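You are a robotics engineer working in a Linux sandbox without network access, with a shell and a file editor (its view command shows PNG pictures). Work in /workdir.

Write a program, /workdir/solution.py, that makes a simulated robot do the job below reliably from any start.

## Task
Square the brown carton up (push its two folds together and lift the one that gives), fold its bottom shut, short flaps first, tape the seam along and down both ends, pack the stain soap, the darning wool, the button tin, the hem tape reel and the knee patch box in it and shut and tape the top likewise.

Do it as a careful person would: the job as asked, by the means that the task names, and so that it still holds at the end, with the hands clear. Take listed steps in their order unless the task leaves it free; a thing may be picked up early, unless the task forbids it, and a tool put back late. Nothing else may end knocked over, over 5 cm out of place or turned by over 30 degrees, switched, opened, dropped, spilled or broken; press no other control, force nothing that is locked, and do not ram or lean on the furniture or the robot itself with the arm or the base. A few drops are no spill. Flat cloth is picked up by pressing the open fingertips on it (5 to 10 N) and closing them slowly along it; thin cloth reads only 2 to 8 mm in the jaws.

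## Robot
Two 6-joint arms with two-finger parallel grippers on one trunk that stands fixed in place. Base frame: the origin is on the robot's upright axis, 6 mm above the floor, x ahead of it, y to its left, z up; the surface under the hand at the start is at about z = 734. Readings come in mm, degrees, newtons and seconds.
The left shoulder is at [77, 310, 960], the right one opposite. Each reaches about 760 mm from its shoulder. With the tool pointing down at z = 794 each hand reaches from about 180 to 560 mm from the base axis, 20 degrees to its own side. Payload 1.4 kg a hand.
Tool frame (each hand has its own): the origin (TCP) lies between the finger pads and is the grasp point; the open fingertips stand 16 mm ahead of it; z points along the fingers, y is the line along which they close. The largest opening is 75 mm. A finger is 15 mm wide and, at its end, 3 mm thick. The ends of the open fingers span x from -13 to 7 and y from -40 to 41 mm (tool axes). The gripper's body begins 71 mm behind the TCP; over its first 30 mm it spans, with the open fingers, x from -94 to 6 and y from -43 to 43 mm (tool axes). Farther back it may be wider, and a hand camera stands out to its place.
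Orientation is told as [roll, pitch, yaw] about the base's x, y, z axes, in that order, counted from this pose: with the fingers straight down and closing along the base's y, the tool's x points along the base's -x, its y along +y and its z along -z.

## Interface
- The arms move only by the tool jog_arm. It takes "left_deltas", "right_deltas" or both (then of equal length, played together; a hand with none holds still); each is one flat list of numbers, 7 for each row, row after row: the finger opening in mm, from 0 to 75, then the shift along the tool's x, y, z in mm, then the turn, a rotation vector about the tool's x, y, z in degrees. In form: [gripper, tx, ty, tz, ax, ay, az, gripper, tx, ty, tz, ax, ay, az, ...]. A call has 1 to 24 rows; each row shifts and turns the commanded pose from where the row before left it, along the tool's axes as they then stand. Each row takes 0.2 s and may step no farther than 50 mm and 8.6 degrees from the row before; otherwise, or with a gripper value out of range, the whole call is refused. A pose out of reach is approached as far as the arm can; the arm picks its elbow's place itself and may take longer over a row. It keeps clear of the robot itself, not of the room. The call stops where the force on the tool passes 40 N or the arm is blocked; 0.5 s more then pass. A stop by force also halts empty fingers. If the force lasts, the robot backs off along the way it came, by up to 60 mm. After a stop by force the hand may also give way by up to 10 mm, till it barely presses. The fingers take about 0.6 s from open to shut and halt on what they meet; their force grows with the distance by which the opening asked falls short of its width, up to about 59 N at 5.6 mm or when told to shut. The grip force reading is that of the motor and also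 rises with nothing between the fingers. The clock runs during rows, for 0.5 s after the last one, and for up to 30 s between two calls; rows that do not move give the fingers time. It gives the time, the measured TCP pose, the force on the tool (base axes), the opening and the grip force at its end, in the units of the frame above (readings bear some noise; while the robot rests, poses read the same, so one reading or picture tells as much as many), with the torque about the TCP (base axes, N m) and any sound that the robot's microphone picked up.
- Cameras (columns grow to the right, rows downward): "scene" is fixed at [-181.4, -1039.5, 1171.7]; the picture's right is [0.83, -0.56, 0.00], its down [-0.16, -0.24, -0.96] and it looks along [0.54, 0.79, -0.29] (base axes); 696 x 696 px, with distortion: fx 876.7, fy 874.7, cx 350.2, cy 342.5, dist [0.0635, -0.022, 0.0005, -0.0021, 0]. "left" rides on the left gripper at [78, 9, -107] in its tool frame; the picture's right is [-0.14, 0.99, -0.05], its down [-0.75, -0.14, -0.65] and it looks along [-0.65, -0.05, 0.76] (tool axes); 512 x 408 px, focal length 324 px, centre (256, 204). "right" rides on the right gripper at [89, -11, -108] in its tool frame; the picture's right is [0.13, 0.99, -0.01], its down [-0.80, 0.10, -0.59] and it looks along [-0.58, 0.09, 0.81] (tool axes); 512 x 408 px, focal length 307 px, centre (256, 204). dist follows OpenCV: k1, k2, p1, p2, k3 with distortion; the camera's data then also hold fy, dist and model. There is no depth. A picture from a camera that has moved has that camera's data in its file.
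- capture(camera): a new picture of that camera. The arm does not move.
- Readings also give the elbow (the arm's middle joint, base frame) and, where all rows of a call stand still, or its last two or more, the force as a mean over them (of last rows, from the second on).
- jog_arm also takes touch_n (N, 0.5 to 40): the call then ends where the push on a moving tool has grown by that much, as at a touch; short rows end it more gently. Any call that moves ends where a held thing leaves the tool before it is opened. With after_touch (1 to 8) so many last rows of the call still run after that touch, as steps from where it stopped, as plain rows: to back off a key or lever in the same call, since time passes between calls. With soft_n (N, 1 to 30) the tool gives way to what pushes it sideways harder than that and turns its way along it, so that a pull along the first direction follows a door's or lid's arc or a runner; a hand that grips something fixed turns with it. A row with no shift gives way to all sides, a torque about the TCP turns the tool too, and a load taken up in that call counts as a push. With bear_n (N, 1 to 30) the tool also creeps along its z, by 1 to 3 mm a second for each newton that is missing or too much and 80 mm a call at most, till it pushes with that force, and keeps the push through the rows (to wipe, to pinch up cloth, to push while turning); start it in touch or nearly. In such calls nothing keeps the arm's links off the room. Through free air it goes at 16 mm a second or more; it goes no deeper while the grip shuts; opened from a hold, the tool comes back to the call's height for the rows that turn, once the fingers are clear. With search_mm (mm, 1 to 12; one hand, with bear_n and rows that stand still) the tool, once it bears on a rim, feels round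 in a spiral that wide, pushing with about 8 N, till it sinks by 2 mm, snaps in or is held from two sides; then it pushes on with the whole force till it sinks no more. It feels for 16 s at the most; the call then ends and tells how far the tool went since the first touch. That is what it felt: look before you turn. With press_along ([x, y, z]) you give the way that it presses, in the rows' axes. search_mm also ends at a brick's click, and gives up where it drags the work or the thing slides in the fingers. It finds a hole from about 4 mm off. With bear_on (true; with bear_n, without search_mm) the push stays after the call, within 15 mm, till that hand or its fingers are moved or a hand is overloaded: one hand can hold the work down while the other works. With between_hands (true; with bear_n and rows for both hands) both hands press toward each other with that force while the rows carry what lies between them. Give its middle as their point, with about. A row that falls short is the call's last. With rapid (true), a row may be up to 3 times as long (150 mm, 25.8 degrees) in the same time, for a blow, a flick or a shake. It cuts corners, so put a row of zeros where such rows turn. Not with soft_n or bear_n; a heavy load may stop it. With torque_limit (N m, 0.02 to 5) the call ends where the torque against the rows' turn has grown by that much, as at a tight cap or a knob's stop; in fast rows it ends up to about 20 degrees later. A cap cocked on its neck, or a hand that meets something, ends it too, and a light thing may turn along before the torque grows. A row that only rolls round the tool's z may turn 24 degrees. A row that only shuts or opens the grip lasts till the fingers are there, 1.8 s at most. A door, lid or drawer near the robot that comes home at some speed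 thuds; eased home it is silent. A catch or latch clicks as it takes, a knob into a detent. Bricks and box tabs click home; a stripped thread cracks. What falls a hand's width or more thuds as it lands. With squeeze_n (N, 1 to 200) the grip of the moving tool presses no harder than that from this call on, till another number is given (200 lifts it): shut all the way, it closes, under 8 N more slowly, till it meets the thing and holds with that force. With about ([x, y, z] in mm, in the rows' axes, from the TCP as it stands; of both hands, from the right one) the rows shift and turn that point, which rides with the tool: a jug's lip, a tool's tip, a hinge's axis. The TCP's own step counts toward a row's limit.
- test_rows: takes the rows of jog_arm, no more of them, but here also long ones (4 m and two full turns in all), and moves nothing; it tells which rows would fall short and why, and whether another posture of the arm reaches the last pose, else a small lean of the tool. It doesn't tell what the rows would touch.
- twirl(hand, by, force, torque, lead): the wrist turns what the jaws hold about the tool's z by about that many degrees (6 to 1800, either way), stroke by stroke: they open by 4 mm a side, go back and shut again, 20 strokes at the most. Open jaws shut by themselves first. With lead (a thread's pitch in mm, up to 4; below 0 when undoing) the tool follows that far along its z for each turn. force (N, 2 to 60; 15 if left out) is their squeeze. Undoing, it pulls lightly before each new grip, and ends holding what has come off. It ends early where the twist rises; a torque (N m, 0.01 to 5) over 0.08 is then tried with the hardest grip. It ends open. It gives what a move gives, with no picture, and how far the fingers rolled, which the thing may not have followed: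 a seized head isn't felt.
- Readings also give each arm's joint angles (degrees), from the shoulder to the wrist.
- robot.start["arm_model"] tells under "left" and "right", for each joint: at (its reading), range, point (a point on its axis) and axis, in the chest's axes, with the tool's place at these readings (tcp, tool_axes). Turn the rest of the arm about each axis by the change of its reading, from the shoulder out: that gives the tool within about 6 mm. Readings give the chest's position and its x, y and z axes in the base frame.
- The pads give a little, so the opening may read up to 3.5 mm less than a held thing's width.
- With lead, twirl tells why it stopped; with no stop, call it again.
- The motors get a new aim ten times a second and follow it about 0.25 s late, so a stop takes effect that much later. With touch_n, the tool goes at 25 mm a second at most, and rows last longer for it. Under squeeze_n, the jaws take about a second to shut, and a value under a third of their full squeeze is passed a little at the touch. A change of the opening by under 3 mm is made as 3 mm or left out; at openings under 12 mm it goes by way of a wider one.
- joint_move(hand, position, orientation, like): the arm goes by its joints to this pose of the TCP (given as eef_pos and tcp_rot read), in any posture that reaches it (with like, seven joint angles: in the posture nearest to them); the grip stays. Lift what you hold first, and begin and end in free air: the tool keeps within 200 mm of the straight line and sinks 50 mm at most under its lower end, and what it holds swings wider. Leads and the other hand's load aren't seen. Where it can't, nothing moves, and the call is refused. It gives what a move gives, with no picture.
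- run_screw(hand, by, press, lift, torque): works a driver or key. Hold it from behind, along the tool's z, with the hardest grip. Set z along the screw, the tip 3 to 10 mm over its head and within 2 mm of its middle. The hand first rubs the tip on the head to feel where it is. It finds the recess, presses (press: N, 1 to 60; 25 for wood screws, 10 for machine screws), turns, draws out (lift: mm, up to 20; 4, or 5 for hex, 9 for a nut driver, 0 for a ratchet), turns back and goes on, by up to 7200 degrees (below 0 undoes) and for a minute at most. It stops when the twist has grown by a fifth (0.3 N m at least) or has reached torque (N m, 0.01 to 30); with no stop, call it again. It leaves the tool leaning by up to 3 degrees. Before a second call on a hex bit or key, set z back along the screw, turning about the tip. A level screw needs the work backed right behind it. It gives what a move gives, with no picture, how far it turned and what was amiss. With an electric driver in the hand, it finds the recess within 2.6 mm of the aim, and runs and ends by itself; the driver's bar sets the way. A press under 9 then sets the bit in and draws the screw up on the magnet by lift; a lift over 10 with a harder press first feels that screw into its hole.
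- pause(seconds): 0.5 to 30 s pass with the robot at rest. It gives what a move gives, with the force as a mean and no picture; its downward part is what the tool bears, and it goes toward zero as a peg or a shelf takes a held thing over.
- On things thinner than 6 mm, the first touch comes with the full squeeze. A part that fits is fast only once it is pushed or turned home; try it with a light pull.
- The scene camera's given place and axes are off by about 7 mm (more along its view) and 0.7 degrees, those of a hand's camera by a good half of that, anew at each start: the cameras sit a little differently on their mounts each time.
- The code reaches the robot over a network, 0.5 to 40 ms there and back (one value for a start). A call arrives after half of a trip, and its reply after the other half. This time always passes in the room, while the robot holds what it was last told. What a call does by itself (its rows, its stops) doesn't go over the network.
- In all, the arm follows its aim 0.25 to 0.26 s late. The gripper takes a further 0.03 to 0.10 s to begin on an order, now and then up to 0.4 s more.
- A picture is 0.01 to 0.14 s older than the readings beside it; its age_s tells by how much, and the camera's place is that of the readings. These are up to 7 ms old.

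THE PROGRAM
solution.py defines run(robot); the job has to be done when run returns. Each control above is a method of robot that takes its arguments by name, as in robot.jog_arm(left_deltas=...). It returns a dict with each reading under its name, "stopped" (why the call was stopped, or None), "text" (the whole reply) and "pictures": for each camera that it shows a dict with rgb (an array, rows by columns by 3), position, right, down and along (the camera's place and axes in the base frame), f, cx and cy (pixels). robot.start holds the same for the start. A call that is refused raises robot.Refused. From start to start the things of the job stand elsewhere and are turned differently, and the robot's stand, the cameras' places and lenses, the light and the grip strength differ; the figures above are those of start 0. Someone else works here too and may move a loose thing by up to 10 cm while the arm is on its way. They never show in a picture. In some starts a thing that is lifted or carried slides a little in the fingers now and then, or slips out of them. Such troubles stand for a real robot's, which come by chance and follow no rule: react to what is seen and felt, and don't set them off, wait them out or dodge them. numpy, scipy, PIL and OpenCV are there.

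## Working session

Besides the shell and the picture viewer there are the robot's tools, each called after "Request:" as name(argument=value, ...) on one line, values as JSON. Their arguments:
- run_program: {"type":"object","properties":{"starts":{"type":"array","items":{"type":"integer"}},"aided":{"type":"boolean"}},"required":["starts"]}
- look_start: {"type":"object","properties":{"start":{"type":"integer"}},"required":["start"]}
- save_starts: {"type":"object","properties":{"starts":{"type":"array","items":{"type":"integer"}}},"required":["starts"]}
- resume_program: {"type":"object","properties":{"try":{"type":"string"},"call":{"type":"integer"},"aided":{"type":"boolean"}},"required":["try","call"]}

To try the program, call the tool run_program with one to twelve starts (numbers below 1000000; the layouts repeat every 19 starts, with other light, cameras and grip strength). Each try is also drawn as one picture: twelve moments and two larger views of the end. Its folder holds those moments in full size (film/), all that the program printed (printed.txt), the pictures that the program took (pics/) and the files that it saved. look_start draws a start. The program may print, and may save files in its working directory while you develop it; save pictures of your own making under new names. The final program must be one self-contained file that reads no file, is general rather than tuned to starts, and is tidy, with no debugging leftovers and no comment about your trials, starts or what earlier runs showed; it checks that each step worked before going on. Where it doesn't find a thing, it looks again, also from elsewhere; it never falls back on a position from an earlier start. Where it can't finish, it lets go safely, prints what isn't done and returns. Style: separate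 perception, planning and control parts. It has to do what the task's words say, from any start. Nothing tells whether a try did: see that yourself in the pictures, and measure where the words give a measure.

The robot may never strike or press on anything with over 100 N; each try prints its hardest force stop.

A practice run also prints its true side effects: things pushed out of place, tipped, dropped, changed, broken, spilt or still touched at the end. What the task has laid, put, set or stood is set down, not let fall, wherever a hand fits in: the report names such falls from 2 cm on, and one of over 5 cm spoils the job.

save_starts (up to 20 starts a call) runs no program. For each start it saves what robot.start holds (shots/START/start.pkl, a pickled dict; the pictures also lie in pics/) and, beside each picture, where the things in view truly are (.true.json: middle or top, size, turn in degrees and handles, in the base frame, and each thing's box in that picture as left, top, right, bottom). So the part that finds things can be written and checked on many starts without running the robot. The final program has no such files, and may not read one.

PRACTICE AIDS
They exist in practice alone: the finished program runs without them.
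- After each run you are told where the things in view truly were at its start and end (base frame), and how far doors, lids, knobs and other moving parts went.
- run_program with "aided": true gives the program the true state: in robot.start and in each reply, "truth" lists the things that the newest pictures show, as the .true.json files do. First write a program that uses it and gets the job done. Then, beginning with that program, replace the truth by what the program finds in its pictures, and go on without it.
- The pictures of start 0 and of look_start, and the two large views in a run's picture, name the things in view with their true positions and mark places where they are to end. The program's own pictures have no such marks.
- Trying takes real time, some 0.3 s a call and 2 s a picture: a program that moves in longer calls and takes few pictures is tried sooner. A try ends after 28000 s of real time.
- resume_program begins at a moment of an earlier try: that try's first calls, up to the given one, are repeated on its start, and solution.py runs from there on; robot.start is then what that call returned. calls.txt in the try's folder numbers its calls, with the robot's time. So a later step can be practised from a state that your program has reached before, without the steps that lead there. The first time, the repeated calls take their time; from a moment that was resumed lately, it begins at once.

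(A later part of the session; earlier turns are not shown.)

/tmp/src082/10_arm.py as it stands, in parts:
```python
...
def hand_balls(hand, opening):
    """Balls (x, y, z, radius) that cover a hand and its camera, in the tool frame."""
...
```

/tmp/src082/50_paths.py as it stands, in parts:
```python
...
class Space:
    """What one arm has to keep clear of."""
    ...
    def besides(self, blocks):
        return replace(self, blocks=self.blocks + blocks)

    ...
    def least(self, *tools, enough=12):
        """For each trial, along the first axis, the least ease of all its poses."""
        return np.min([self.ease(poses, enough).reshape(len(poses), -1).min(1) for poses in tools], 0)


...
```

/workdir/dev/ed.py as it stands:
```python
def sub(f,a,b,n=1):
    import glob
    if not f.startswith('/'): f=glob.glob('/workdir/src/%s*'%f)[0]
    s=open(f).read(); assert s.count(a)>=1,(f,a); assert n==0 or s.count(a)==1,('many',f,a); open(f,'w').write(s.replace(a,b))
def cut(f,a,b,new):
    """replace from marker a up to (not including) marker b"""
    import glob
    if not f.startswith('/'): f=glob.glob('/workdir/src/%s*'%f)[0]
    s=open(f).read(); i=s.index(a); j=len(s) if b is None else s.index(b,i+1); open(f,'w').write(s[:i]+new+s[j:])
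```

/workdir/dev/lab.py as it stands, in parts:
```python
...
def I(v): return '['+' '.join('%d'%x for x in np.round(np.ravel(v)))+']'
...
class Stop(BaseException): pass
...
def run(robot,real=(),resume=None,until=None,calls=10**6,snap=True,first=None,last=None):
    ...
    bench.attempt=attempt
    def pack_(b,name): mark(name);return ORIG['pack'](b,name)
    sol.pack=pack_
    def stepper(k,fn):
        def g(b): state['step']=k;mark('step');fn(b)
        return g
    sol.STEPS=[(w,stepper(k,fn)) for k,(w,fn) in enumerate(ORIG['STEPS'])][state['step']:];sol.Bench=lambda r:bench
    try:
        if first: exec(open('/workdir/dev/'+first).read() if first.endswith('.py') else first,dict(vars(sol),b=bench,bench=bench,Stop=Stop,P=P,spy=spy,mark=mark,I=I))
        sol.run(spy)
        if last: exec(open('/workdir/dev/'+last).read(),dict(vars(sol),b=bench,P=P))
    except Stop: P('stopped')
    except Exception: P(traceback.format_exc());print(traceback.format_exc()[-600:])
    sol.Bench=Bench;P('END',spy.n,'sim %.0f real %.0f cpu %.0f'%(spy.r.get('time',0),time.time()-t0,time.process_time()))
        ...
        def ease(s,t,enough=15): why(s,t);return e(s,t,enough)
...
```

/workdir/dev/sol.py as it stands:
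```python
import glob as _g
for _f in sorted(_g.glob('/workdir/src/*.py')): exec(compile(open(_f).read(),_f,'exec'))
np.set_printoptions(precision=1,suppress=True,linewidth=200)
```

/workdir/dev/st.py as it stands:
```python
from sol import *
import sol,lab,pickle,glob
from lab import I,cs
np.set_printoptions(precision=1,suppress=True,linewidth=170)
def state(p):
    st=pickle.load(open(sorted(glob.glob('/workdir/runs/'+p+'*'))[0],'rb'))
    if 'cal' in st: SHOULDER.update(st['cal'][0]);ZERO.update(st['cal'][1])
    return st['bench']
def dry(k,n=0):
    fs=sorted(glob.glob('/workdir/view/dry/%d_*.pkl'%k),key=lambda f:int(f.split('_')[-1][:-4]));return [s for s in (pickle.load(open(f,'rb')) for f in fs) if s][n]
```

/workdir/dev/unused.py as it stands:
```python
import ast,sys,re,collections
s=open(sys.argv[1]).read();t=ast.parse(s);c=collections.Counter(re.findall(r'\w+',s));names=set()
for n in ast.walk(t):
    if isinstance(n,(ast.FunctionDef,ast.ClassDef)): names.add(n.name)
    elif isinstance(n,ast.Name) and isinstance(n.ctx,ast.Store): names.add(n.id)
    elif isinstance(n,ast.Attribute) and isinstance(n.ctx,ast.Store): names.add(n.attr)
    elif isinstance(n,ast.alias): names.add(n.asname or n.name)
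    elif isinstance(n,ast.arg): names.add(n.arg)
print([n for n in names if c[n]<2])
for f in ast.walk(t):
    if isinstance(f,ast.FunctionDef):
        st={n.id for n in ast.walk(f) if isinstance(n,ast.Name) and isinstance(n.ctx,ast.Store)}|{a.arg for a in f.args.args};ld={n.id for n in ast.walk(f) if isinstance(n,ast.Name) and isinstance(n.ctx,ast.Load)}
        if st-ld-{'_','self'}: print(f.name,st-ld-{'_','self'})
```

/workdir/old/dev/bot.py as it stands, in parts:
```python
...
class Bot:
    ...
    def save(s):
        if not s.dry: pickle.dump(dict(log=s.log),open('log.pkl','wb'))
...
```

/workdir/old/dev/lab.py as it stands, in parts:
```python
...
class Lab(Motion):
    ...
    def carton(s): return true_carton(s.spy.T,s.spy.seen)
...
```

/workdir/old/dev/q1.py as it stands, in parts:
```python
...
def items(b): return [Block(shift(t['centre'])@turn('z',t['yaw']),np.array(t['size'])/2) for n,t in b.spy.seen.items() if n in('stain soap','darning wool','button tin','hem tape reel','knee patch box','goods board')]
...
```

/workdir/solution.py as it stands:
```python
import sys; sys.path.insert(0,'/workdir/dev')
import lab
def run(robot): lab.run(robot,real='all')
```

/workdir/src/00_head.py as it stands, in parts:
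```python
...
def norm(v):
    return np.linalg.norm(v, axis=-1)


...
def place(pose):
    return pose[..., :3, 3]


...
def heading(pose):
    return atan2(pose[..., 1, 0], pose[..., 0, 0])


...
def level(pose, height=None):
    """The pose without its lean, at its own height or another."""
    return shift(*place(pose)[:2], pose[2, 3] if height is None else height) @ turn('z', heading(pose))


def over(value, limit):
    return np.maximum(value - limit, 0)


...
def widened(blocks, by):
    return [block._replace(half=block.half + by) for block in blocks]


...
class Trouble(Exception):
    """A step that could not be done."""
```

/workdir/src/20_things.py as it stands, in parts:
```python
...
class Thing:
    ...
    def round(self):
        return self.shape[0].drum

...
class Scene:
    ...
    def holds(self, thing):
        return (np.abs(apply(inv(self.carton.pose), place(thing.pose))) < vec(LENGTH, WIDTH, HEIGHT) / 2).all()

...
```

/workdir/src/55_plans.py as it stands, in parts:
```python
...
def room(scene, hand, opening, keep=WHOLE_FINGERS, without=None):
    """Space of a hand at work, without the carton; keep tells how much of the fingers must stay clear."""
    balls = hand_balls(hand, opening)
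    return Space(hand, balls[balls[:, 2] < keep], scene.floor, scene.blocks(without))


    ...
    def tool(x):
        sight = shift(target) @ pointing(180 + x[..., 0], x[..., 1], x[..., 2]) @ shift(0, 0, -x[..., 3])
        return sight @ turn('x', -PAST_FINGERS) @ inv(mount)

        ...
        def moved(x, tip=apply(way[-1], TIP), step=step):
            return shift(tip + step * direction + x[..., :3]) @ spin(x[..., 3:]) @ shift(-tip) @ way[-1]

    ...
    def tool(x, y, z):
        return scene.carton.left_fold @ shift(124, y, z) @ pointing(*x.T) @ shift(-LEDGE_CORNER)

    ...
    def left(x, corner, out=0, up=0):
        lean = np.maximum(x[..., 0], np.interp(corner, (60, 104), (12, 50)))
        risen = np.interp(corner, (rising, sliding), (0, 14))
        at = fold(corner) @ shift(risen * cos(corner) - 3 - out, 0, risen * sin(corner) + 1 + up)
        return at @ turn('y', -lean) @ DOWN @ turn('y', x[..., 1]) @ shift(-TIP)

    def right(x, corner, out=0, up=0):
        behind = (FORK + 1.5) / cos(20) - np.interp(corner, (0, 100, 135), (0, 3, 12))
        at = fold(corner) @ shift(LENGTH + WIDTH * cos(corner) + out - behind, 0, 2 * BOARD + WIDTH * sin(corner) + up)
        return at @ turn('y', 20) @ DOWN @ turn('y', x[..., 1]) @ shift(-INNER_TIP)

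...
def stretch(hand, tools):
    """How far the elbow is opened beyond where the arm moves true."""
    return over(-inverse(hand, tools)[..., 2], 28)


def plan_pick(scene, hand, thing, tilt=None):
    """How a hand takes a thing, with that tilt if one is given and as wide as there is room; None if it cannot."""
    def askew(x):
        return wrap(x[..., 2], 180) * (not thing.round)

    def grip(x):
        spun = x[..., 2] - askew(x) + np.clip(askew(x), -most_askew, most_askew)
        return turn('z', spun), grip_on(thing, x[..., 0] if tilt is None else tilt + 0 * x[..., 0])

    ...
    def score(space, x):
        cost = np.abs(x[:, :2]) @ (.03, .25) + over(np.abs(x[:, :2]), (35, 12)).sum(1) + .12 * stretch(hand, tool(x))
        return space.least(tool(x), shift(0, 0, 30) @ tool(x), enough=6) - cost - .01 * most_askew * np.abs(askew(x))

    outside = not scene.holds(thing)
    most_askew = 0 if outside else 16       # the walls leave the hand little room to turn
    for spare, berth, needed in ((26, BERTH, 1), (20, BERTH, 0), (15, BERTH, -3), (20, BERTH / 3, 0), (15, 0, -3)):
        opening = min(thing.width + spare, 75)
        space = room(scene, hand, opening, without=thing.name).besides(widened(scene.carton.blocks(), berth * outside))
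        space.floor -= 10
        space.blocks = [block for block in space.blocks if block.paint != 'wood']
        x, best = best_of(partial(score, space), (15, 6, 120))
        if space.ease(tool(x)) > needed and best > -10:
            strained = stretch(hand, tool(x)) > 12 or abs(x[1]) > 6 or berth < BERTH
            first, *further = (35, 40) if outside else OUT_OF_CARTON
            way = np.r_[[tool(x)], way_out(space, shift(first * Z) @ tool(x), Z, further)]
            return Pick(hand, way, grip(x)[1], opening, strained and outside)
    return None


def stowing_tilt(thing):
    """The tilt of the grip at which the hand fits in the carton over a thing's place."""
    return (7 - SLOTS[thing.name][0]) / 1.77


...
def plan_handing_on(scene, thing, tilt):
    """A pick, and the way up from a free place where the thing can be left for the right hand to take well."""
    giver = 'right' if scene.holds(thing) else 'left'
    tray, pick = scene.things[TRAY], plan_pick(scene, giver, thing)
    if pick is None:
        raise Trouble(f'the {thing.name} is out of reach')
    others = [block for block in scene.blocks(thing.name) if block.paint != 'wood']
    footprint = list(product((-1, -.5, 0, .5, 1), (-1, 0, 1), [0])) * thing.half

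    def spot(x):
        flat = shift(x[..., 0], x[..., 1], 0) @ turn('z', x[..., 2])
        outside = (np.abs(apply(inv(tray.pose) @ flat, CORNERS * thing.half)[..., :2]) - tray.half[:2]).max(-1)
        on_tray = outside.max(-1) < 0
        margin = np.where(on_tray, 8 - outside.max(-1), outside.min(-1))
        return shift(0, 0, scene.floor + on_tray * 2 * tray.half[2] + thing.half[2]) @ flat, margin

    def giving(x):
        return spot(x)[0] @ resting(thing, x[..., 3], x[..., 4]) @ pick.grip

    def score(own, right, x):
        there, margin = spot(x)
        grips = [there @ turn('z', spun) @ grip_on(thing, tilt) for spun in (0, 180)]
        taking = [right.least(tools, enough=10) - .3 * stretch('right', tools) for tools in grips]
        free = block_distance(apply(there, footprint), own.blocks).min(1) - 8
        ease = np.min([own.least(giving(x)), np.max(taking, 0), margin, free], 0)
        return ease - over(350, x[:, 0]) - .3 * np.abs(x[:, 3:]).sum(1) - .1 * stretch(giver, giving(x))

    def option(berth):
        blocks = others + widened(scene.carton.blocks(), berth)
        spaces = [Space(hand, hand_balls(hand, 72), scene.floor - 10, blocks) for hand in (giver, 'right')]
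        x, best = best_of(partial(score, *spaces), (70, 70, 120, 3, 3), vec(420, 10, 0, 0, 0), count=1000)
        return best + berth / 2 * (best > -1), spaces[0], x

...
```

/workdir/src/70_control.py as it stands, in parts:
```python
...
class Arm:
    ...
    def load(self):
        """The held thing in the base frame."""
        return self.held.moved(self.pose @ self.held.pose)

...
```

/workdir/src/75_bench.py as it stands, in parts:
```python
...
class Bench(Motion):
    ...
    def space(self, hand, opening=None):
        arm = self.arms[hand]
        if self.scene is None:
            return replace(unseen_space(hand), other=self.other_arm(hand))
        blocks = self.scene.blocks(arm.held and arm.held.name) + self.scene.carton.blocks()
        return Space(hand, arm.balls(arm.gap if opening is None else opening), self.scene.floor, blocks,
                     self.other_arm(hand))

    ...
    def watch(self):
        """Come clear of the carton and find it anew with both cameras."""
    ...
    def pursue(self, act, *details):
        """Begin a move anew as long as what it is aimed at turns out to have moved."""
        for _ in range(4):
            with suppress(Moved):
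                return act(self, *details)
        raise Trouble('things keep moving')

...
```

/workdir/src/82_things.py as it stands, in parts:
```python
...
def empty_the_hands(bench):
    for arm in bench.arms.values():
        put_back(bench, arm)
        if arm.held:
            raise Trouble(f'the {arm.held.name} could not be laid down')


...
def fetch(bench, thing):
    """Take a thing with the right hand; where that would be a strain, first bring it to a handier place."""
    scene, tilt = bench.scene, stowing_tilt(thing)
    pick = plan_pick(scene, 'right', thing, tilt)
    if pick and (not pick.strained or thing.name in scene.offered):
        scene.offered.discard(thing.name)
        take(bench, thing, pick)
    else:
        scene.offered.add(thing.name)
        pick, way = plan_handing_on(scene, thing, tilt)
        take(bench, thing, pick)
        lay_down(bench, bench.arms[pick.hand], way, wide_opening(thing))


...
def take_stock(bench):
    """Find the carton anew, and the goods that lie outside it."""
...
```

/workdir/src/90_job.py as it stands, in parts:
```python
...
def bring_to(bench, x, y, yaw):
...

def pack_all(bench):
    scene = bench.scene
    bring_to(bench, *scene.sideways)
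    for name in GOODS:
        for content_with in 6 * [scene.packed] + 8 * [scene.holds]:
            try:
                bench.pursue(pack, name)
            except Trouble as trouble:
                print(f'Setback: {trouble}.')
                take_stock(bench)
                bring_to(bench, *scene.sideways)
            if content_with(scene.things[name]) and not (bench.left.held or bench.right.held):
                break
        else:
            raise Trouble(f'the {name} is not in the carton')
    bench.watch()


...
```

View /workdir/view/a.png

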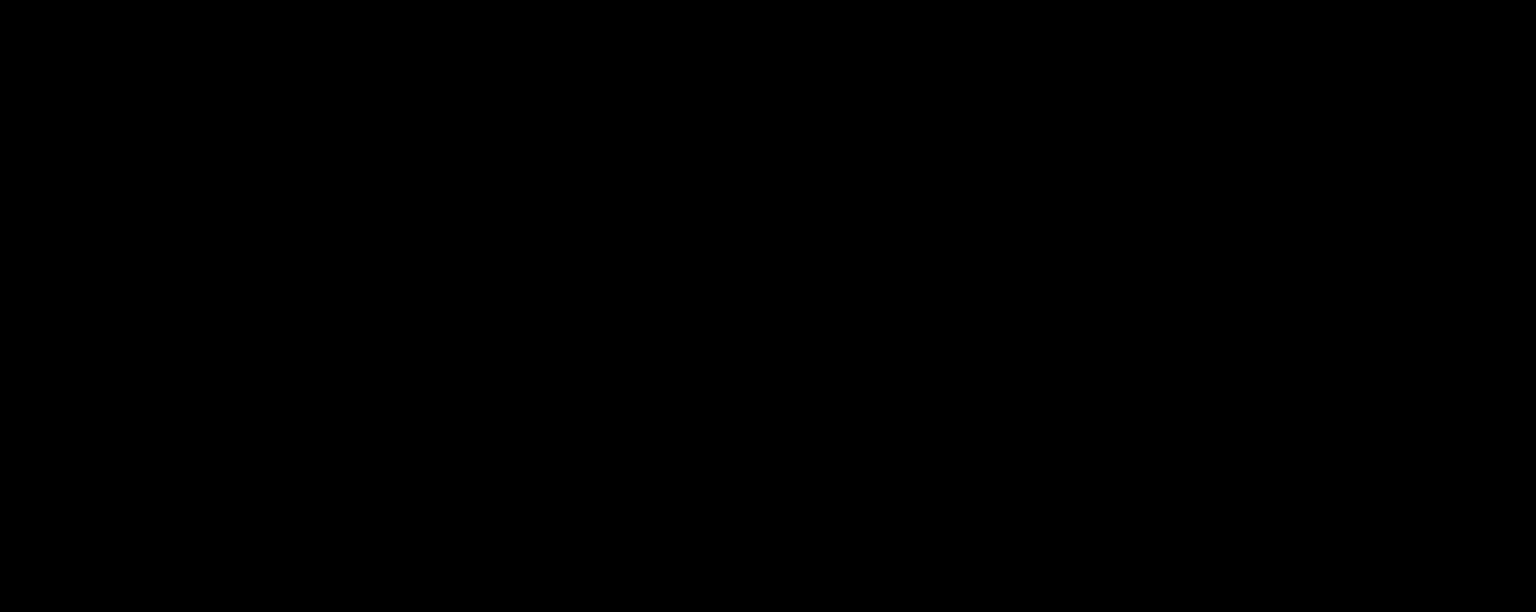

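```bash
cd /workdir; cat > /tmp/t4.py <<'E'
from st import *
from PIL import Image,ImageDraw
W=Image.new('RGB',(1536,612))
for i,n in enumerate(('0467_find_thing','0472_still_there')):
    d=pickle.load(open('/workdir/runs/115_start226/d_%s.pkl'%n,'rb'))
    v=(d['args'] if isinstance(d,dict) and 'args' in d else d['a'] if isinstance(d,dict) and 'a' in d else None)
    if v is None: print(type(d),d.keys() if isinstance(d,dict) else [type(x) for x in d]);break
    v=v[0][0]
    W.paste(Image.fromarray(v.rgb).resize((768,612),Image.LANCZOS),(768*i,0))
W.save('/workdir/view/a.png')
E
dev/py /tmp/t4.py; sed -n 84,96p dev/lab.py | cut -c1-260
```

```text
<class 'tuple'> [<class 'tuple'>, <class 'sol.Thing'>]
    truth=dict(find_scene=t_scene,find_carton=lambda v,s,g,*a:tc(g[0]),find_thing=t_thing,find_held=lambda v,g:t_thing(v,0,g),still_there=t_still)
    def finder(name):
        own=ORIG.get(name)
        def g(*a):
            t=truth[name](*a) if aided else None;c0=time.process_time()
            for v in a[0]: v.__dict__.pop('edges',0)
            if not dry: pickle.dump((a,t),open('d_%04d_%s.pkl'%(spy.n,name),'wb'))
            r=own(*a) if name in real else t
            sh=lambda x:cs(x) if isinstance(x,Carton) else ts(x) if isinstance(x,Thing) else '%.1f %s %s'%(x.floor,cs(x.carton),[ts(q) for q in x.things.values()]) if isinstance(x,Scene) else x
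            P(spy.n,'==',name,sh(r),*(['(%.1fs)'%(time.process_time()-c0)] if name in real else []),*(['\n      true',sh(t)] if name in real and aided else []),*(['was',ts(a[1])] if name=='find_held' else []));return r
        return g
    for name in FINDERS: setattr(sol,name,finder(name))
    def cal(views):
```

```bash
cd /workdir; cat > /tmp/t4.py <<'E'
from st import *
from PIL import Image,ImageDraw
W=Image.new('RGB',(1536,612))
for i,n in enumerate(('0467_find_thing','0472_still_there')):
    v=pickle.load(open('/workdir/runs/115_start226/d_%s.pkl'%n,'rb'))[0][0][0]
    W.paste(Image.fromarray(v.rgb).resize((768,612),Image.LANCZOS),(768*i,0))
W.save('/workdir/view/a.png')
E
dev/py /tmp/t4.py
```

```text
(no output)
```

View /workdir/view/a.png

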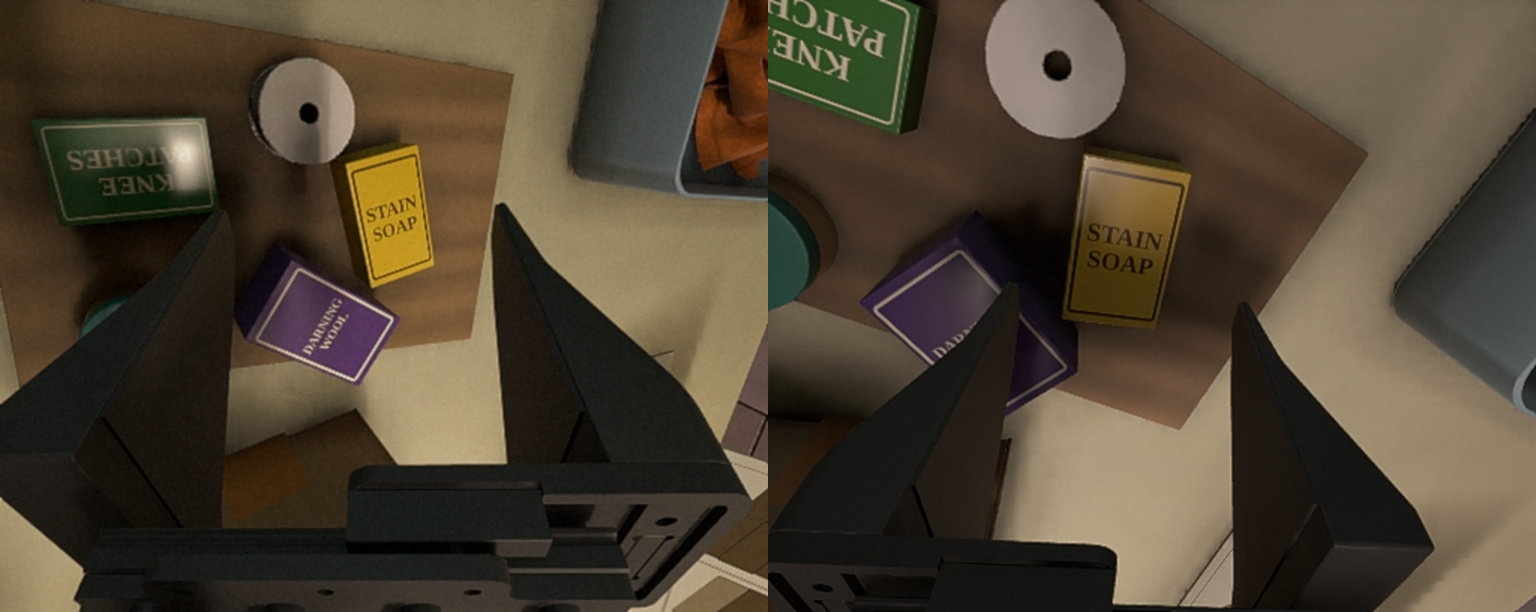

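```bash
cd /workdir; cat > /tmp/t5.py <<'E'
from st import *
for n,pts,x0 in (('0472_still_there',{-1:[(1010,283),(1018,292),(1012,370),(1003,440),(985,540),(890,440),(850,540)],1:[(1243,303),(1236,308),(1231,345),(1232,450),(1236,605),(1335,545)]},768),
                 ('0467_find_thing',{-1:[(220,209),(228,218),(235,250),(228,400),(222,525),(70,455)],1:[(502,204),(495,210),(492,245),(498,350),(507,463),(680,380)]},0)):
    v=pickle.load(open('/workdir/runs/115_start226/d_%s.pkl'%n,'rb'))[0][0][0]
    print([k for k in vars(v)],v.opening if hasattr(v,'opening') else '')
    f,c,M,g=[list(vars(v).values())[k] for k in (2,3,5,6)]
    for s,ps in pts.items():
        for u,w in ps:
            d=M[:3,:3]@vec(((u-x0)/1.5-c[0])/f,(w/1.5-c[1])/f,1);o=place(M)
            t=(s*g/2-o[1])/d[1];print(s,I(o+t*d),end='  ')
        print()
E
dev/py /tmp/t5.py; grep -n "hand_balls\|BUT_PADS\|BUT_TIPS" src/*.py | cut -c1-170
```

```text
['hand', 'rgb', 'focal', 'centre', 'joints', 'mount', 'opening', 'pose', 'other_arm'] 70.6
-1 [10 -35 9]  -1 [1 -35 17]  -1 [-19 -35 3]  -1 [-33 -35 -14]  -1 [-46 -35 -38]  -1 [28 -35 -59]  -1 [24 -35 -73]  
1 [9 35 10]  1 [3 35 15]  1 [-8 35 10]  1 [-27 35 -17]  1 [-47 35 -52]  1 [16 35 -67]  
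['hand', 'rgb', 'focal', 'centre', 'joints', 'mount', 'opening', 'pose', 'other_arm'] 74.8
-1 [8 -37 12]  -1 [3 -37 16]  -1 [-7 -37 14]  -1 [-33 -37 -20]  -1 [-53 -37 -46]  -1 [14 -37 -66]  
1 [11 37 6]  1 [5 37 13]  1 [-5 37 11]  1 [-22 37 -13]  1 [-37 37 -38]  1 [39 37 -73]  
src/10_arm.py:86:def hand_balls(hand, opening):
src/55_plans.py:6:WHOLE_FINGERS, BUT_TIPS, BUT_PADS = 20, 0, -30
src/55_plans.py:11:    balls = hand_balls(hand, opening)
src/55_plans.py:28:    return Space(hand, hand_balls(hand, 75), TABLE_AT_MOST + 80, [Block(shift(900, 0, 900), vec(260, 900, 500))])
src/55_plans.py:94:    space = room(scene, 'left', 0, BUT_PADS).besides([*scene.carton.blocks(), Block(BODY[0].pose, BODY[0].half + 10)])
src/55_plans.py:109:    space = room(scene, 'right', WIDE_FORK, BUT_PADS)
src/55_plans.py:151:        space = room(scene, hand, opening, BUT_PADS)
src/55_plans.py:200:    shut, apart = (room(scene, 'right', opening, BUT_TIPS).besides(carton.blocks([k])) for opening in (4, 40))
src/55_plans.py:201:    flap = replace(room(scene, 'right', 40, BUT_PADS), blocks=[carton.flap_block(k, pressed)])
src/55_plans.py:230:    space = room(scene, 'right', 68, BUT_TIPS)
src/55_plans.py:254:        space = room(scene, 'right', 40, BUT_TIPS).besides(carton.blocks([k]))
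src/55_plans.py:289:    shut, apart = (room(scene, 'right', opening, BUT_TIPS).besides(carton.blocks([k])) for opening in (4, 40))
src/55_plans.py:310:    space = room(scene, hand, 0, BUT_TIPS).besides([far_half, *carton.blocks([k])])
src/55_plans.py:343:        space = room(scene, hand, 0, BUT_PADS)
src/55_plans.py:418:    space = Space('right', np.r_[hand_balls('right', 20), Thing(GUN, inv(grip)).balls()], scene.floor, [scene.backdrop])
src/55_plans.py:452:    space = room(scene, 'left', 40, BUT_PADS)
src/55_plans.py:454:    right_arm = arm_balls('right', inverse('right', gun.pose @ GUN_GRIP), hand_balls('right', gun.width))
src/55_plans.py:502:    return way_out(room(scene, hand, wide_opening(thing), BUT_PADS, thing.name), tool, Z, (35, 45))
src/55_plans.py:570:    space = replace(room(scene, 'right', held.width, BUT_TIPS), blocks=shaft)
src/55_plans.py:615:        spaces = [Space(hand, hand_balls(hand, 72), scene.floor - 10, blocks) for hand in (giver, 'right')]
src/70_control.py:80:        own = hand_balls(self.hand, opening)
```

```bash
cd /workdir; dev/show 115_start233 484 512 170 | grep -A1 "find_thing" | cut -c1-100 | head -12; grep -n "offered\|unsettled" src/20_things.py; sed -n 1,30p src/00_head.py | grep import; grep -n "^class Scene" -A62 src/20_things.py
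```

```text
490 == find_thing [425 99 766] y-29 
      true [430 99 769] y-29
--
492 == find_thing [345 97 760] y-2 
      true [349 96 763] y-1
--
494 == find_thing [449 204 760] y-3 
      true [455 202 763] y-1
--
496 == find_thing [551 152 757] y84 
      true [558 150 760] y85
--
157:        self.offered = set()    # goods that the left hand has just been asked to pass on
158:        self.unsettled = set()  # things on which fingers have closed, and that have not been set down since
206:        return passed and self.holds(thing) and thing.name not in self.unsettled
from collections import namedtuple
from contextlib import suppress
from dataclasses import dataclass, replace
from functools import cache, cached_property, partial
from itertools import compress, product
import cv2
import numpy as np
from scipy.spatial.transform import Rotation
150:class Scene:
151-    """Where everything is believed to be, and where the work is done."""
152-
153-    def __init__(self, floor, carton, things, palette=None):
154-        self.floor, self.carton, self.things, self.palette = floor, carton, things, palette
155-        self.doubts = []        # other ways in which the carton may stand, till it is seen again
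156-        self.gun_at_rest = None
157-        self.offered = set()    # goods that the left hand has just been asked to pass on
158-        self.unsettled = set()  # things on which fingers have closed, and that have not been set down since
159-        far = max(570, corners_of(carton.blocks())[:, 0].max()) + 70
160-        self.backdrop = Block(shift(far, 0, floor) @ turn('y', 25) @ shift(200, 0, 0), vec(200, 900, 330))
161-        tray_side = corners_of(things[TRAY].blocks())[:, 1].min()
162-        line = min(tray_side - 110, -170)
163-        self.sideways = 425, min(tray_side - 150, -212), -85
164-        self.upturned = 445, line, -13
165-
166-    def blocks(self, without=None):
167-        """All but the carton."""
168-        bodies = [thing for name, thing in self.things.items() if name != without] + self.doubts
169-        return [self.backdrop] + [block for body in bodies for block in body.blocks()]
170-
171-    def screens(self, without=CARTON):
172-        """The solid parts that may hide something from a camera."""
173-        return [block for body in (self.carton, *self.things.values()) for block in body.blocks()
174-                if block.paint and body.name not in (without, TRAY)]
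175-
176-    def adopt(self, carton):
177-        """Take the carton to be like this; what it holds has gone with it."""
178-        for thing in list(filter(self.holds, self.things.values())):
179-            self.things[thing.name] = thing.moved(carton.pose @ inv(self.carton.pose) @ thing.pose)
180-        self.carton, self.doubts = carton, []
181-
182-    def standing(self, carton, x, y, yaw):
183-        """The carton upright on the table at that place."""
184-        carton = carton.moved(shift(x, y, 0) @ turn('z', yaw))
185-        return carton.moved(shift(0, 0, self.floor - corners_of(carton.blocks())[:, 2].min()) @ carton.pose)
186-
187-    def resting(self, thing):
188-        """The thing level on the table, or on the tray, the carton's bottom or packed goods if it is over them."""
189-        def within(body, half):
190-            return (np.abs(apply(inv(level(body.pose)), place(thing.pose)))[:2] < half[:2]).all()
191-
192-        tray = self.things[TRAY]
193-        rise = 2 * max(tray.half[2] * within(tray, tray.half), BOARD * within(self.carton, vec(LENGTH, WIDTH) / 2))
194-        tops = [other.pose[2, 3] + other.half[2] for other in self.things.values()
195-                if other.name != thing.name and self.holds(other) and within(other, other.half + 14)]
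196-        return thing.moved(level(thing.pose, max([self.floor + rise, *tops]) + thing.half[2]))
197-
198-    def holds(self, thing):
199-        return (np.abs(apply(inv(self.carton.pose), place(thing.pose))) < vec(LENGTH, WIDTH, HEIGHT) / 2).all()
200-
201-    def packed(self, thing):
202-        """Whether it has been set down in the carton, where the short flaps pass it."""
203-        balls = thing.balls()
204-        flaps = [self.carton.flap_block(k, angle) for k in SHORT for angle in range(80, 141, 5)]
205-        passed = (block_distance(balls[:, :3], flaps) > balls[:, 3] - 4).all()
206-        return passed and self.holds(thing) and thing.name not in self.unsettled
```

```bash
cd /workdir; cat > /tmp/e5.py <<'E'
import sys;sys.path.insert(0,'/workdir/dev')
from ed import *
sub('00',"from collections import namedtuple","from collections import defaultdict, namedtuple")
sub('20',"""        self.unsettled = set()""","""        self.picked_at = defaultdict(list)      # where the right hand has gone for each of the goods
        self.unsettled = set()""")
sub('55','''def plan_pick(scene, hand, thing, tilt=None):''','''def among_goods(scene, hand, opening, thing, berth):
    """Space of a hand down at one of the goods, where the fingers' sloping backs may meet its neighbours."""
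    backs = [(x, side * (opening / 2 + 2), z, 6) for side in (1, -1) for x, z in ((-13, -5), (-24, -21))]
    blocks = [block for block in scene.blocks(thing.name) if block.paint != 'wood']
    return Space(hand, np.r_[hand_balls(hand, opening), backs], scene.floor - 10,
                 blocks + widened(scene.carton.blocks(), berth))


def failed_near(scene, thing, spot):
    """About how often the right hand has gone for a thing at this spot in vain."""
    return sum(over(1, norm(place(spot) - tried) / 60) for tried in scene.picked_at[thing.name])


def plan_pick(scene, hand, thing, tilt=None):''')
sub('55',"""        space = room(scene, hand, opening, without=thing.name).besides(widened(scene.carton.blocks(), berth * outside))
        space.floor -= 10
        space.blocks = [block for block in space.blocks if block.paint != 'wood']
""","""        space = among_goods(scene, hand, opening, thing, berth * outside)
""")
sub('55',"""            strained = stretch(hand, tool(x)) > 12 or abs(x[1]) > 6 or berth < BERTH
""","""            strained = (stretch(hand, tool(x)) > 12 or abs(x[1]) > 6 or berth < BERTH
                        or failed_near(scene, thing, thing.pose) > 1.3)
""")
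sub('55',"""    others = [block for block in scene.blocks(thing.name) if block.paint != 'wood']
""","")
sub('55',"""        blocks = others + widened(scene.carton.blocks(), berth)
        spaces = [Space(hand, hand_balls(hand, 72), scene.floor - 10, blocks) for hand in (giver, 'right')]
""","""        spaces = [among_goods(scene, hand, 72, thing, berth) for hand in (giver, 'right')]
""")
sub('55',"""        ease = np.min([own.least(giving(x)), np.max(taking, 0), margin, free], 0)
""","""        ease = np.min([own.least(giving(x)), np.max(taking, 0), margin, free], 0) - 3 * failed_near(scene, thing, there)
""")
sub('82',"""        scene.offered.discard(thing.name)
""","""        scene.offered.discard(thing.name)
        scene.picked_at[thing.name].append(place(thing.pose))
""")
E
python3 /tmp/e5.py; cat > /tmp/t6.py <<'E'
import re,collections,time
from st import *
def info(p): return p and '%s op%d'%('strained' if p.strained else 'fine',p.opening)
for d in sorted(glob.glob('/workdir/runs/11[35]_*')):
    seen=set()
    for n,name in re.findall(r'MARK (\d+) (stain soap|darning wool)',open(d+'/log.txt').read()):
        if name in seen: continue
        seen.add(name)
        sc=state(d.split('/')[-1]+'/s_%04d'%int(n))['scene'];sc.picked_at=collections.defaultdict(list)
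        t=sc.things[name];tilt=stowing_tilt(t);p=plan_pick(sc,'right',t,tilt);o=[d[-12:],name,I(place(t.pose)[:2]),info(p)]
        for k in range(3 if d.endswith('226') else 1):
          if not p or p.strained or k:
            try:
                pick,way=plan_handing_on(sc,t,tilt);t=t.moved(level(way[0]@inv(pick.grip)));sc.things[name]=t
                p=plan_pick(sc,'right',t,tilt);o+=['->',I(place(t.pose)[:2]),round(heading(t.pose)),info(p),p and 'ease %.0f stretch %.0f'%(among_goods(sc,'right',p.opening,t,0).ease(p.way[0]),stretch('right',p.way[0]))]
                sc.picked_at[name].append(place(t.pose))
            except Trouble as e: o.append('!!%s'%e)
        print(*o,flush=True)
E
time dev/py /tmp/t6.py
```

```text
113_start214 stain soap [372 186] None -> [352 -27] 42 fine op71 ease 15 stretch 0
113_start214 darning wool [447 122] strained op75 -> [352 -7] 28 fine op75 ease 15 stretch 0
113_start216 stain soap [372 168] None -> [359 -27] 23 fine op71 ease 15 stretch 0
113_start216 darning wool [470 114] None -> [354 -5] -12 fine op75 ease 15 stretch 0
113_start217 stain soap [533 216] None -> [364 -9] 17 fine op71 ease 15 stretch 0
113_start217 darning wool [363 219] strained op75 -> [350 3] 59 fine op75 ease 15 stretch 0
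113_start218 stain soap [582 65] None -> [359 -8] -30 fine op71 ease 15 stretch 0
113_start218 darning wool [483 58] strained op75 -> [360 -3] -13 fine op75 ease 15 stretch 0
113_start219 stain soap [546 138] None -> [352 -19] 30 fine op71 ease 15 stretch 0
113_start219 darning wool [459 81] None -> [361 -19] 30 fine op75 ease 15 stretch 0
113_start220 stain soap [597 122] None -> [352 -29] -29 fine op71 ease 15 stretch 0
113_start220 darning wool [378 121] None -> [357 107] -60 fine op75 ease 10 stretch 0
113_start221 stain soap [467 104] strained op71 -> [388 9] -31 fine op71 ease 15 stretch 0
113_start221 darning wool [540 157] None -> [371 2] -1 fine op75 ease 15 stretch 0
113_start222 stain soap [515 118] None -> [362 11] -1 fine op71 ease 11 stretch 0
113_start222 darning wool [414 174] None -> [374 -16] 33 fine op75 ease 15 stretch 0
113_start223 stain soap [424 3] fine op71
113_start223 darning wool [363 94] strained op75 -> [351 98] -27 fine op75 ease 15 stretch 0
113_start224 stain soap [342 260] None -> [393 45] -63 fine op71 ease 15 stretch 0
113_start224 darning wool [424 162] strained op75 -> [365 36] -52 fine op75 ease 15 stretch 0
113_start225 stain soap [481 70] strained op71 -> [358 -11] -9 fine op71 ease 15 stretch 0
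113_start225 darning wool [403 144] strained op70 -> [355 -35] 37 fine op75 ease 15 stretch 0
115_start215 stain soap [483 164] None -> [360 8] -23 fine op71 ease 15 stretch 0
115_start215 darning wool [350 201] strained op75 -> [353 15] -3 fine op75 ease 15 stretch 0
115_start217 stain soap [533 217] None -> [354 27] -29 fine op71 ease 15 stretch 0
115_start217 darning wool [362 219] strained op75 -> [369 6] 4 fine op75 ease 15 stretch 0
115_start223 stain soap [424 3] fine op71
115_start223 darning wool [363 94] strained op75 -> [364 94] -17 fine op75 ease 12 stretch 0
115_start226 stain soap [547 27] None -> [350 176] -6 strained op71 ease 6 stretch 6 !!no place was found to hand the stain soap on !!no place was found to hand the stain soap on
115_start227 stain soap [418 54] strained op71 -> [398 71] -25 fine op71 ease 15 stretch 0
115_start227 darning wool [475 -37] fine op75
115_start228 stain soap [545 109] None -> [353 -40] 30 fine op71 ease 15 stretch 0
115_start228 darning wool [454 70] None -> [426 60] -69 fine op75 ease 10 stretch 0
115_start229 stain soap [461 32] None -> [427 40] -26 fine op71 ease 11 stretch 0
115_start229 darning wool [557 55] strained op75 -> [425 42] -68 fine op75 ease 11 stretch 0
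115_start230 stain soap [461 35] None -> [451 44] -25 fine op71 ease 11 stretch 0
115_start230 darning wool [366 96] fine op75
115_start231 stain soap [573 31] strained op71 -> [350 153] -12 fine op71 ease 10 stretch 0
115_start231 darning wool [476 -7] fine op75
115_start232 stain soap [543 156] None -> [366 41] -23 fine op71 ease 12 stretch 0
115_start232 darning wool [442 143] None -> [383 34] -35 fine op75 ease 15 stretch 0
115_start233 stain soap [373 187] None -> [357 5] -7 fine op71 ease 15 stretch 0
115_start233 darning wool [447 123] strained op75 -> [360 0] 1 fine op75 ease 15 stretch 0
115_start234 stain soap [481 165] None -> [362 13] -7 fine op71 ease 15 stretch 0
115_start234 darning wool [349 202] strained op75 -> [352 -15] 30 fine op75 ease 15 stretch 0
real	0m46.450s
user	0m43.652s
sys	0m0.807s
```

```bash
cd /workdir; cat > /tmp/e6.py <<'E'
import sys;sys.path.insert(0,'/workdir/dev')
from ed import *
s=open('/workdir/src/90_job.py').read()
a=s.index('def pack_all');b=s.index('STEPS = ')
s=s[:a]+'''def try_to_pack(bench, name, done):
    scene = bench.scene
    for _ in range(7):
        if done(scene.things[name]) and not (bench.left.held or bench.right.held):
            return
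        try:
            bench.pursue(pack, name)
        except Trouble as trouble:
            print(f'Setback: {trouble}.')
            take_stock(bench)
            bring_to(bench, *scene.sideways)
    empty_the_hands(bench)


def pack_all(bench):
    """Layer by layer; what gives trouble has a second turn, when there is more room round it."""
    scene = bench.scene
    bring_to(bench, *scene.sideways)
    for layer in (GOODS[:3], GOODS[3:]):
        for done, name in product((scene.packed, scene.holds), layer):
            try_to_pack(bench, name, done)
        for name in layer:
            if not scene.holds(scene.things[name]):
                raise Trouble(f'the {name} is not in the carton')
    bench.watch()


'''+s[b:]
open('/workdir/src/90_job.py','w').write(s)
E
python3 /tmp/e6.py; grep -n "^GOODS" src/*.py; grep -n "offered\|unsettled" dev/lab.py | cut -c1-220; grep -n "pack" dev/lab.py | cut -c1-240
```

```text
src/20_things.py:83:GOODS = ('stain soap', 'darning wool', 'button tin', 'hem tape reel', 'knee patch box')
132:    def pack_(b,name): mark(name);return ORIG['pack'](b,name)
133:    sol.pack=pack_
```

```bash
cd /workdir; dev/dryall 19 2>&1 | tail -8; dev/build; awk 'length>120' solution.py | head; python3 dev/unused.py solution.py; wc solution.py; cp -r src old/src116; cp solution.py old/solution_116.py
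```

```text
plain OK: 19
[]
  2754  16230 129593 solution.py
```

Request:
run_program(starts=[235,236,237,238,239,240,241,242,243,244,245,246])

```text
start 235: the program ran to its end; ended at 1651 s after 810 calls; force stops 0; side effects: none; picture: runs/116_start235/film.png
truly, at the start (base frame, mm): stain soap middle [374.0, 167.0, 758.0], turned 13.0 degrees; brown carton inside top [452.0, -125.0, 816.0], turned -88.0 degrees; darning wool middle [472.0, 114.0, 764.0], turned 96.0 degrees; button tin middle [396.0, 86.0, 757.0], turned 166.0 degrees; hem tape reel middle [459.0, 180.0, 758.0], turned -138.0 degrees; knee patch box middle [573.0, 154.0, 755.0], turned 73.0 degrees; brown carton left bottom flap middle [411.0, -91.0, 746.0], turned to 0.0 degrees (shut 90.0, open 0.0); brown carton front bottom flap middle [408.0, -126.0, 740.0], turned to 0.0 degrees (shut 90.0, open 0.0); brown carton back bottom flap middle [413.0, -276.0, 749.0], turned to 0.0 degrees (shut 90.0, open 0.0); brown carton left wall middle [495.0, -88.0, 746.0], turned to 2.0 degrees (shut 90.0, open 0.0); brown carton right bottom flap middle [418.0, -311.0, 742.0], turned to -0.0 degrees (shut 90.0, open 0.0); brown carton back wall middle [502.0, -273.0, 749.0], turned to 178.0 degrees (shut 90.0, open 0.0); brown carton left top flap middle [580.0, -85.0, 746.0], turned to 0.0 degrees (shut 90.0, open 0.0); brown carton right wall middle [503.0, -308.0, 742.0], turned to 2.0 degrees (shut 90.0, open 0.0); brown carton front top flap middle [585.0, -120.0, 740.0], turned to 0.0 degrees (shut 90.0, open 0.0); goods board middle [474.0, 135.0, 741.0], turned -74.0 degrees
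truly, at the end (base frame, mm): brown carton middle [506.0, -204.0, 790.0], turned -84.0 degrees; stain soap middle [464.0, -212.0, 757.0], turned 7.0 degrees; darning wool middle [374.0, -18.0, 758.0], turned 96.0 degrees; hem tape reel middle [459.0, 180.0, 758.0], turned -138.0 degrees; knee patch box middle [573.0, 154.0, 755.0], turned 72.0 degrees; brown carton right top flap middle [442.0, -327.0, 875.0], turned to -1.5 degrees (shut 90.0, open 0.0); brown carton back top flap middle [353.0, -226.0, 879.0], turned to -1.4 degrees (shut 90.0, open 0.0); brown carton right wall middle [442.0, -326.0, 790.0], turned to 87.6 degrees (shut 90.0, open 0.0); brown carton back wall middle [354.0, -226.0, 790.0], turned to 92.4 degrees (shut 90.0, open 0.0); brown carton front top flap middle [505.0, -204.0, 879.0], turned to 1.0 degrees (shut 90.0, open 0.0); brown carton left top flap middle [417.0, -104.0, 875.0], turned to 0.0 degrees (shut 90.0, open 0.0); brown carton back bottom flap middle [392.0, -222.0, 740.0], turned to 90.2 degrees (shut 90.0, open 0.0); red tape gun middle [508.0, -527.0, 767.0], turned -17.0 degrees; goods board middle [473.0, 136.0, 741.0], turned -75.0 degrees; brown carton left wall middle [417.0, -104.0, 790.0], turned to 87.6 degrees (shut 90.0, open 0.0)
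truly, parts that move: brown carton left bottom flap turns from 90 (shut) to 0 (open) degrees: 0 at the start, -0.4 to 153 on the way, 89.9 at the end; brown carton front bottom flap turns from 90 (shut) to 0 (open) degrees: 0 at the start, -2.9 to 90.4 on the way, 90.2 at the end; brown carton back bottom flap turns from 90 (shut) to 0 (open) degrees: 0 at the start, -10.9 to 90.4 on the way, 90.2 at the end; brown carton left wall turns from 90 (shut) to 0 (open) degrees: 2 at the start, 2 to 135 on the way, 87.6 at the end; brown carton right bottom flap turns from 90 (shut) to 0 (open) degrees: -0 at the start, -0 to 151.5 on the way, 89.9 at the end; brown carton back wall turns from 90 (shut) to 0 (open) degrees: 178 at the start, 45 to 178 on the way, 92.4 at the end; brown carton left top flap turns from 90 (shut) to 0 (open) degrees: 0 at the start, 0 to 0 on the way, 0 at the end; brown carton right wall turns from 90 (shut) to 0 (open) degrees: 2 at the start, 2 to 135 on the way, 87.6 at the end
Setback: the fingers missed the darning wool.
Setback: the fingers missed the darning wool.
Setback: the fingers missed the darning wool.
Setback: the fingers missed the darning wool.
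Setback: the fingers missed the darning wool.
Setback: the fingers missed the darning wool.
Setback: the fingers missed the darning wool.
Setback: the fingers missed the darning wool.
Setback: the fingers missed the darning wool.
Setback: the fingers missed the darning wool.
Setback: the fingers missed the darning wool.
Setback: the fingers missed the darning wool.
Setback: the fingers missed the darning wool.
Not done: pack the goods, fold the top shut, tape the top (the darning wool is not in the carton).

start 236: the program ran to its end; ended at 1955 s after 960 calls; force stops 0; side effects: none; picture: runs/116_start236/film.png
truly, at the start (base frame, mm): brown carton middle [526.0, -53.0, 749.0], turned -95.0 degrees; stain soap middle [537.0, 215.0, 768.0], turned 165.0 degrees; brown carton inside top [482.0, -49.0, 826.0], turned -95.0 degrees; darning wool middle [366.0, 217.0, 774.0], turned 38.0 degrees; button tin middle [345.0, 134.0, 767.0], turned 156.0 degrees; hem tape reel middle [439.0, 232.0, 768.0], turned -178.0 degrees; knee patch box middle [473.0, 146.0, 765.0], turned 3.0 degrees; brown carton back bottom flap middle [424.0, -194.0, 759.0], turned to 0.0 degrees (shut 90.0, open 0.0); goods board middle [450.0, 188.0, 751.0], turned -80.0 degrees; brown carton front bottom flap middle [438.0, -44.0, 749.0], turned to 0.0 degrees (shut 90.0, open 0.0); brown carton left bottom flap middle [445.0, -10.0, 756.0], turned to 0.0 degrees (shut 90.0, open 0.0); brown carton right bottom flap middle [424.0, -229.0, 752.0], turned to -0.0 degrees (shut 90.0, open 0.0); brown carton back wall middle [512.0, -202.0, 759.0], turned to 178.0 degrees (shut 90.0, open 0.0); brown carton left wall middle [529.0, -18.0, 756.0], turned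 to 2.0 degrees (shut 90.0, open 0.0); brown carton right wall middle [509.0, -237.0, 752.0], turned to 2.0 degrees (shut 90.0, open 0.0); brown carton back top flap middle [601.0, -210.0, 759.0], turned to 0.0 degrees (shut 90.0, open 0.0)
truly, at the end (base frame, mm): brown carton middle [463.0, -90.0, 800.0], turned 3.0 degrees; brown carton left top flap middle [397.0, -169.0, 847.0], turned to 90.0 degrees (shut 90.0, open 0.0); brown carton back top flap middle [476.0, -205.0, 851.0], turned to 90.3 degrees (shut 90.0, open 0.0); brown carton left wall middle [359.0, -173.0, 800.0], turned to 87.6 degrees (shut 90.0, open 0.0); brown carton back wall middle [478.0, -243.0, 800.0], turned to 92.4 degrees (shut 90.0, open 0.0); goods board middle [450.0, 188.0, 751.0], turned -80.0 degrees; brown carton front top flap middle [465.0, -128.0, 851.0], turned to 90.3 degrees (shut 90.0, open 0.0); brown carton back bottom flap middle [476.0, -205.0, 749.0], turned to 90.0 degrees (shut 90.0, open 0.0); red tape gun middle [579.0, -458.0, 777.0], turned 7.0 degrees
truly, parts that move: brown carton back bottom flap turns from 90 (shut) to 0 (open) degrees: 0 at the start, -9.4 to 90.4 on the way, 90 at the end; brown carton front bottom flap turns from 90 (shut) to 0 (open) degrees: 0 at the start, -3.6 to 90.4 on the way, 90 at the end; brown carton left bottom flap turns from 90 (shut) to 0 (open) degrees: 0 at the start, 0 to 151.6 on the way, 89.7 at the end; brown carton right bottom flap turns from 90 (shut) to 0 (open) degrees: -0 at the start, -0 to 150.8 on the way, 89.7 at the end; brown carton back wall turns from 90 (shut) to 0 (open) degrees: 178 at the start, 45 to 178 on the way, 92.4 at the end; brown carton left wall turns from 90 (shut) to 0 (open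) degrees: 2 at the start, 2 to 135 on the way, 87.6 at the end; brown carton right wall turns from 90 (shut) to 0 (open) degrees: 2 at the start, 2 to 135 on the way, 87.6 at the end; brown carton back top flap turns from 90 (shut) to 0 (open) degrees: 0 at the start, -2.8 to 90.3 on the way, 90.3 at the end
Setback: the gun does not sit well in the fingers.
Setback: a move was cut short (stopped in row 5 (left hand): the held thing left the tool; the commanded pose is now the measured one).
Setback: the fingers missed the darning wool.
The carton is packed and sealed.

start 237: the program ran to its end; ended at 1883 s after 910 calls; force stops 0; side effects: none; picture: runs/116_start237/film.png
truly, at the start (base frame, mm): brown carton middle [488.0, -166.0, 733.0], turned -89.0 degrees; stain soap middle [585.0, 63.0, 751.0], turned -68.0 degrees; brown carton inside top [444.0, -167.0, 810.0], turned -89.0 degrees; darning wool middle [485.0, 57.0, 757.0], turned 61.0 degrees; button tin middle [385.0, 93.0, 751.0], turned 161.0 degrees; hem tape reel middle [525.0, 137.0, 751.0], turned 171.0 degrees; knee patch box middle [403.0, 161.0, 748.0], turned 139.0 degrees; goods board middle [491.0, 101.0, 734.0], turned -102.0 degrees; brown carton left bottom flap middle [403.0, -133.0, 739.0], turned to 0.0 degrees (shut 90.0, open 0.0); brown carton front bottom flap middle [399.0, -168.0, 733.0], turned to 0.0 degrees (shut 90.0, open 0.0); brown carton back bottom flap middle [403.0, -318.0, 742.0], turned to 0.0 degrees (shut 90.0, open 0.0); brown carton left wall middle [488.0, -131.0, 739.0], turned to 2.0 degrees (shut 90.0, open 0.0); brown carton right bottom flap middle [407.0, -353.0, 736.0], turned to -0.0 degrees (shut 90.0, open 0.0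); brown carton back wall middle [492.0, -316.0, 742.0], turned to 178.0 degrees (shut 90.0, open 0.0); brown carton right wall middle [492.0, -351.0, 736.0], turned to 2.0 degrees (shut 90.0, open 0.0); brown carton left top flap middle [572.0, -129.0, 739.0], turned to 0.0 degrees (shut 90.0, open 0.0)
truly, at the end (base frame, mm): brown carton middle [464.0, -77.0, 784.0], turned 4.0 degrees; brown carton left top flap middle [398.0, -159.0, 830.0], turned to 90.9 degrees (shut 90.0, open 0.0); brown carton back top flap middle [476.0, -192.0, 834.0], turned to 90.3 degrees (shut 90.0, open 0.0); brown carton left wall middle [360.0, -162.0, 784.0], turned to 88.5 degrees (shut 90.0, open 0.0); brown carton back wall middle [479.0, -230.0, 784.0], turned to 91.5 degrees (shut 90.0, open 0.0); brown carton front top flap middle [467.0, -116.0, 834.0], turned to 90.3 degrees (shut 90.0, open 0.0); red tape gun middle [516.0, -566.0, 760.0], turned 9.0 degrees
truly, parts that move: brown carton left bottom flap turns from 90 (shut) to 0 (open) degrees: 0 at the start, -0.1 to 152.3 on the way, 89.7 at the end; brown carton front bottom flap turns from 90 (shut) to 0 (open) degrees: 0 at the start, -1.9 to 90.5 on the way, 90 at the end; brown carton back bottom flap turns from 90 (shut) to 0 (open) degrees: 0 at the start, -9.8 to 90.4 on the way, 90 at the end; brown carton left wall turns from 90 (shut) to 0 (open) degrees: 2 at the start, 2 to 135 on the way, 88.5 at the end; brown carton right bottom flap turns from 90 (shut) to 0 (open) degrees: -0 at the start, -0 to 150.8 on the way, 89.7 at the end; brown carton back wall turns from 90 (shut) to 0 (open) degrees: 178 at the start, 45 to 178 on the way, 91.5 at the end; brown carton right wall turns from 90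 (shut) to 0 (open) degrees: 2 at the start, 2 to 135 on the way, 88.5 at the end; brown carton left top flap turns from 90 (shut) to 0 (open) degrees: 0 at the start, 0 to 150.6 on the way, 90.9 at the end
Setback: a move was cut short (stopped in row 6 (right hand): the held thing left the tool; the commanded pose is now the measured one).
Setback: the fingers missed the hem tape reel.
The carton is packed and sealed.

start 238: the program ran to its end; ended at 1859 s after 901 calls; force stops 0; side effects: none; picture: runs/116_start238/film.png
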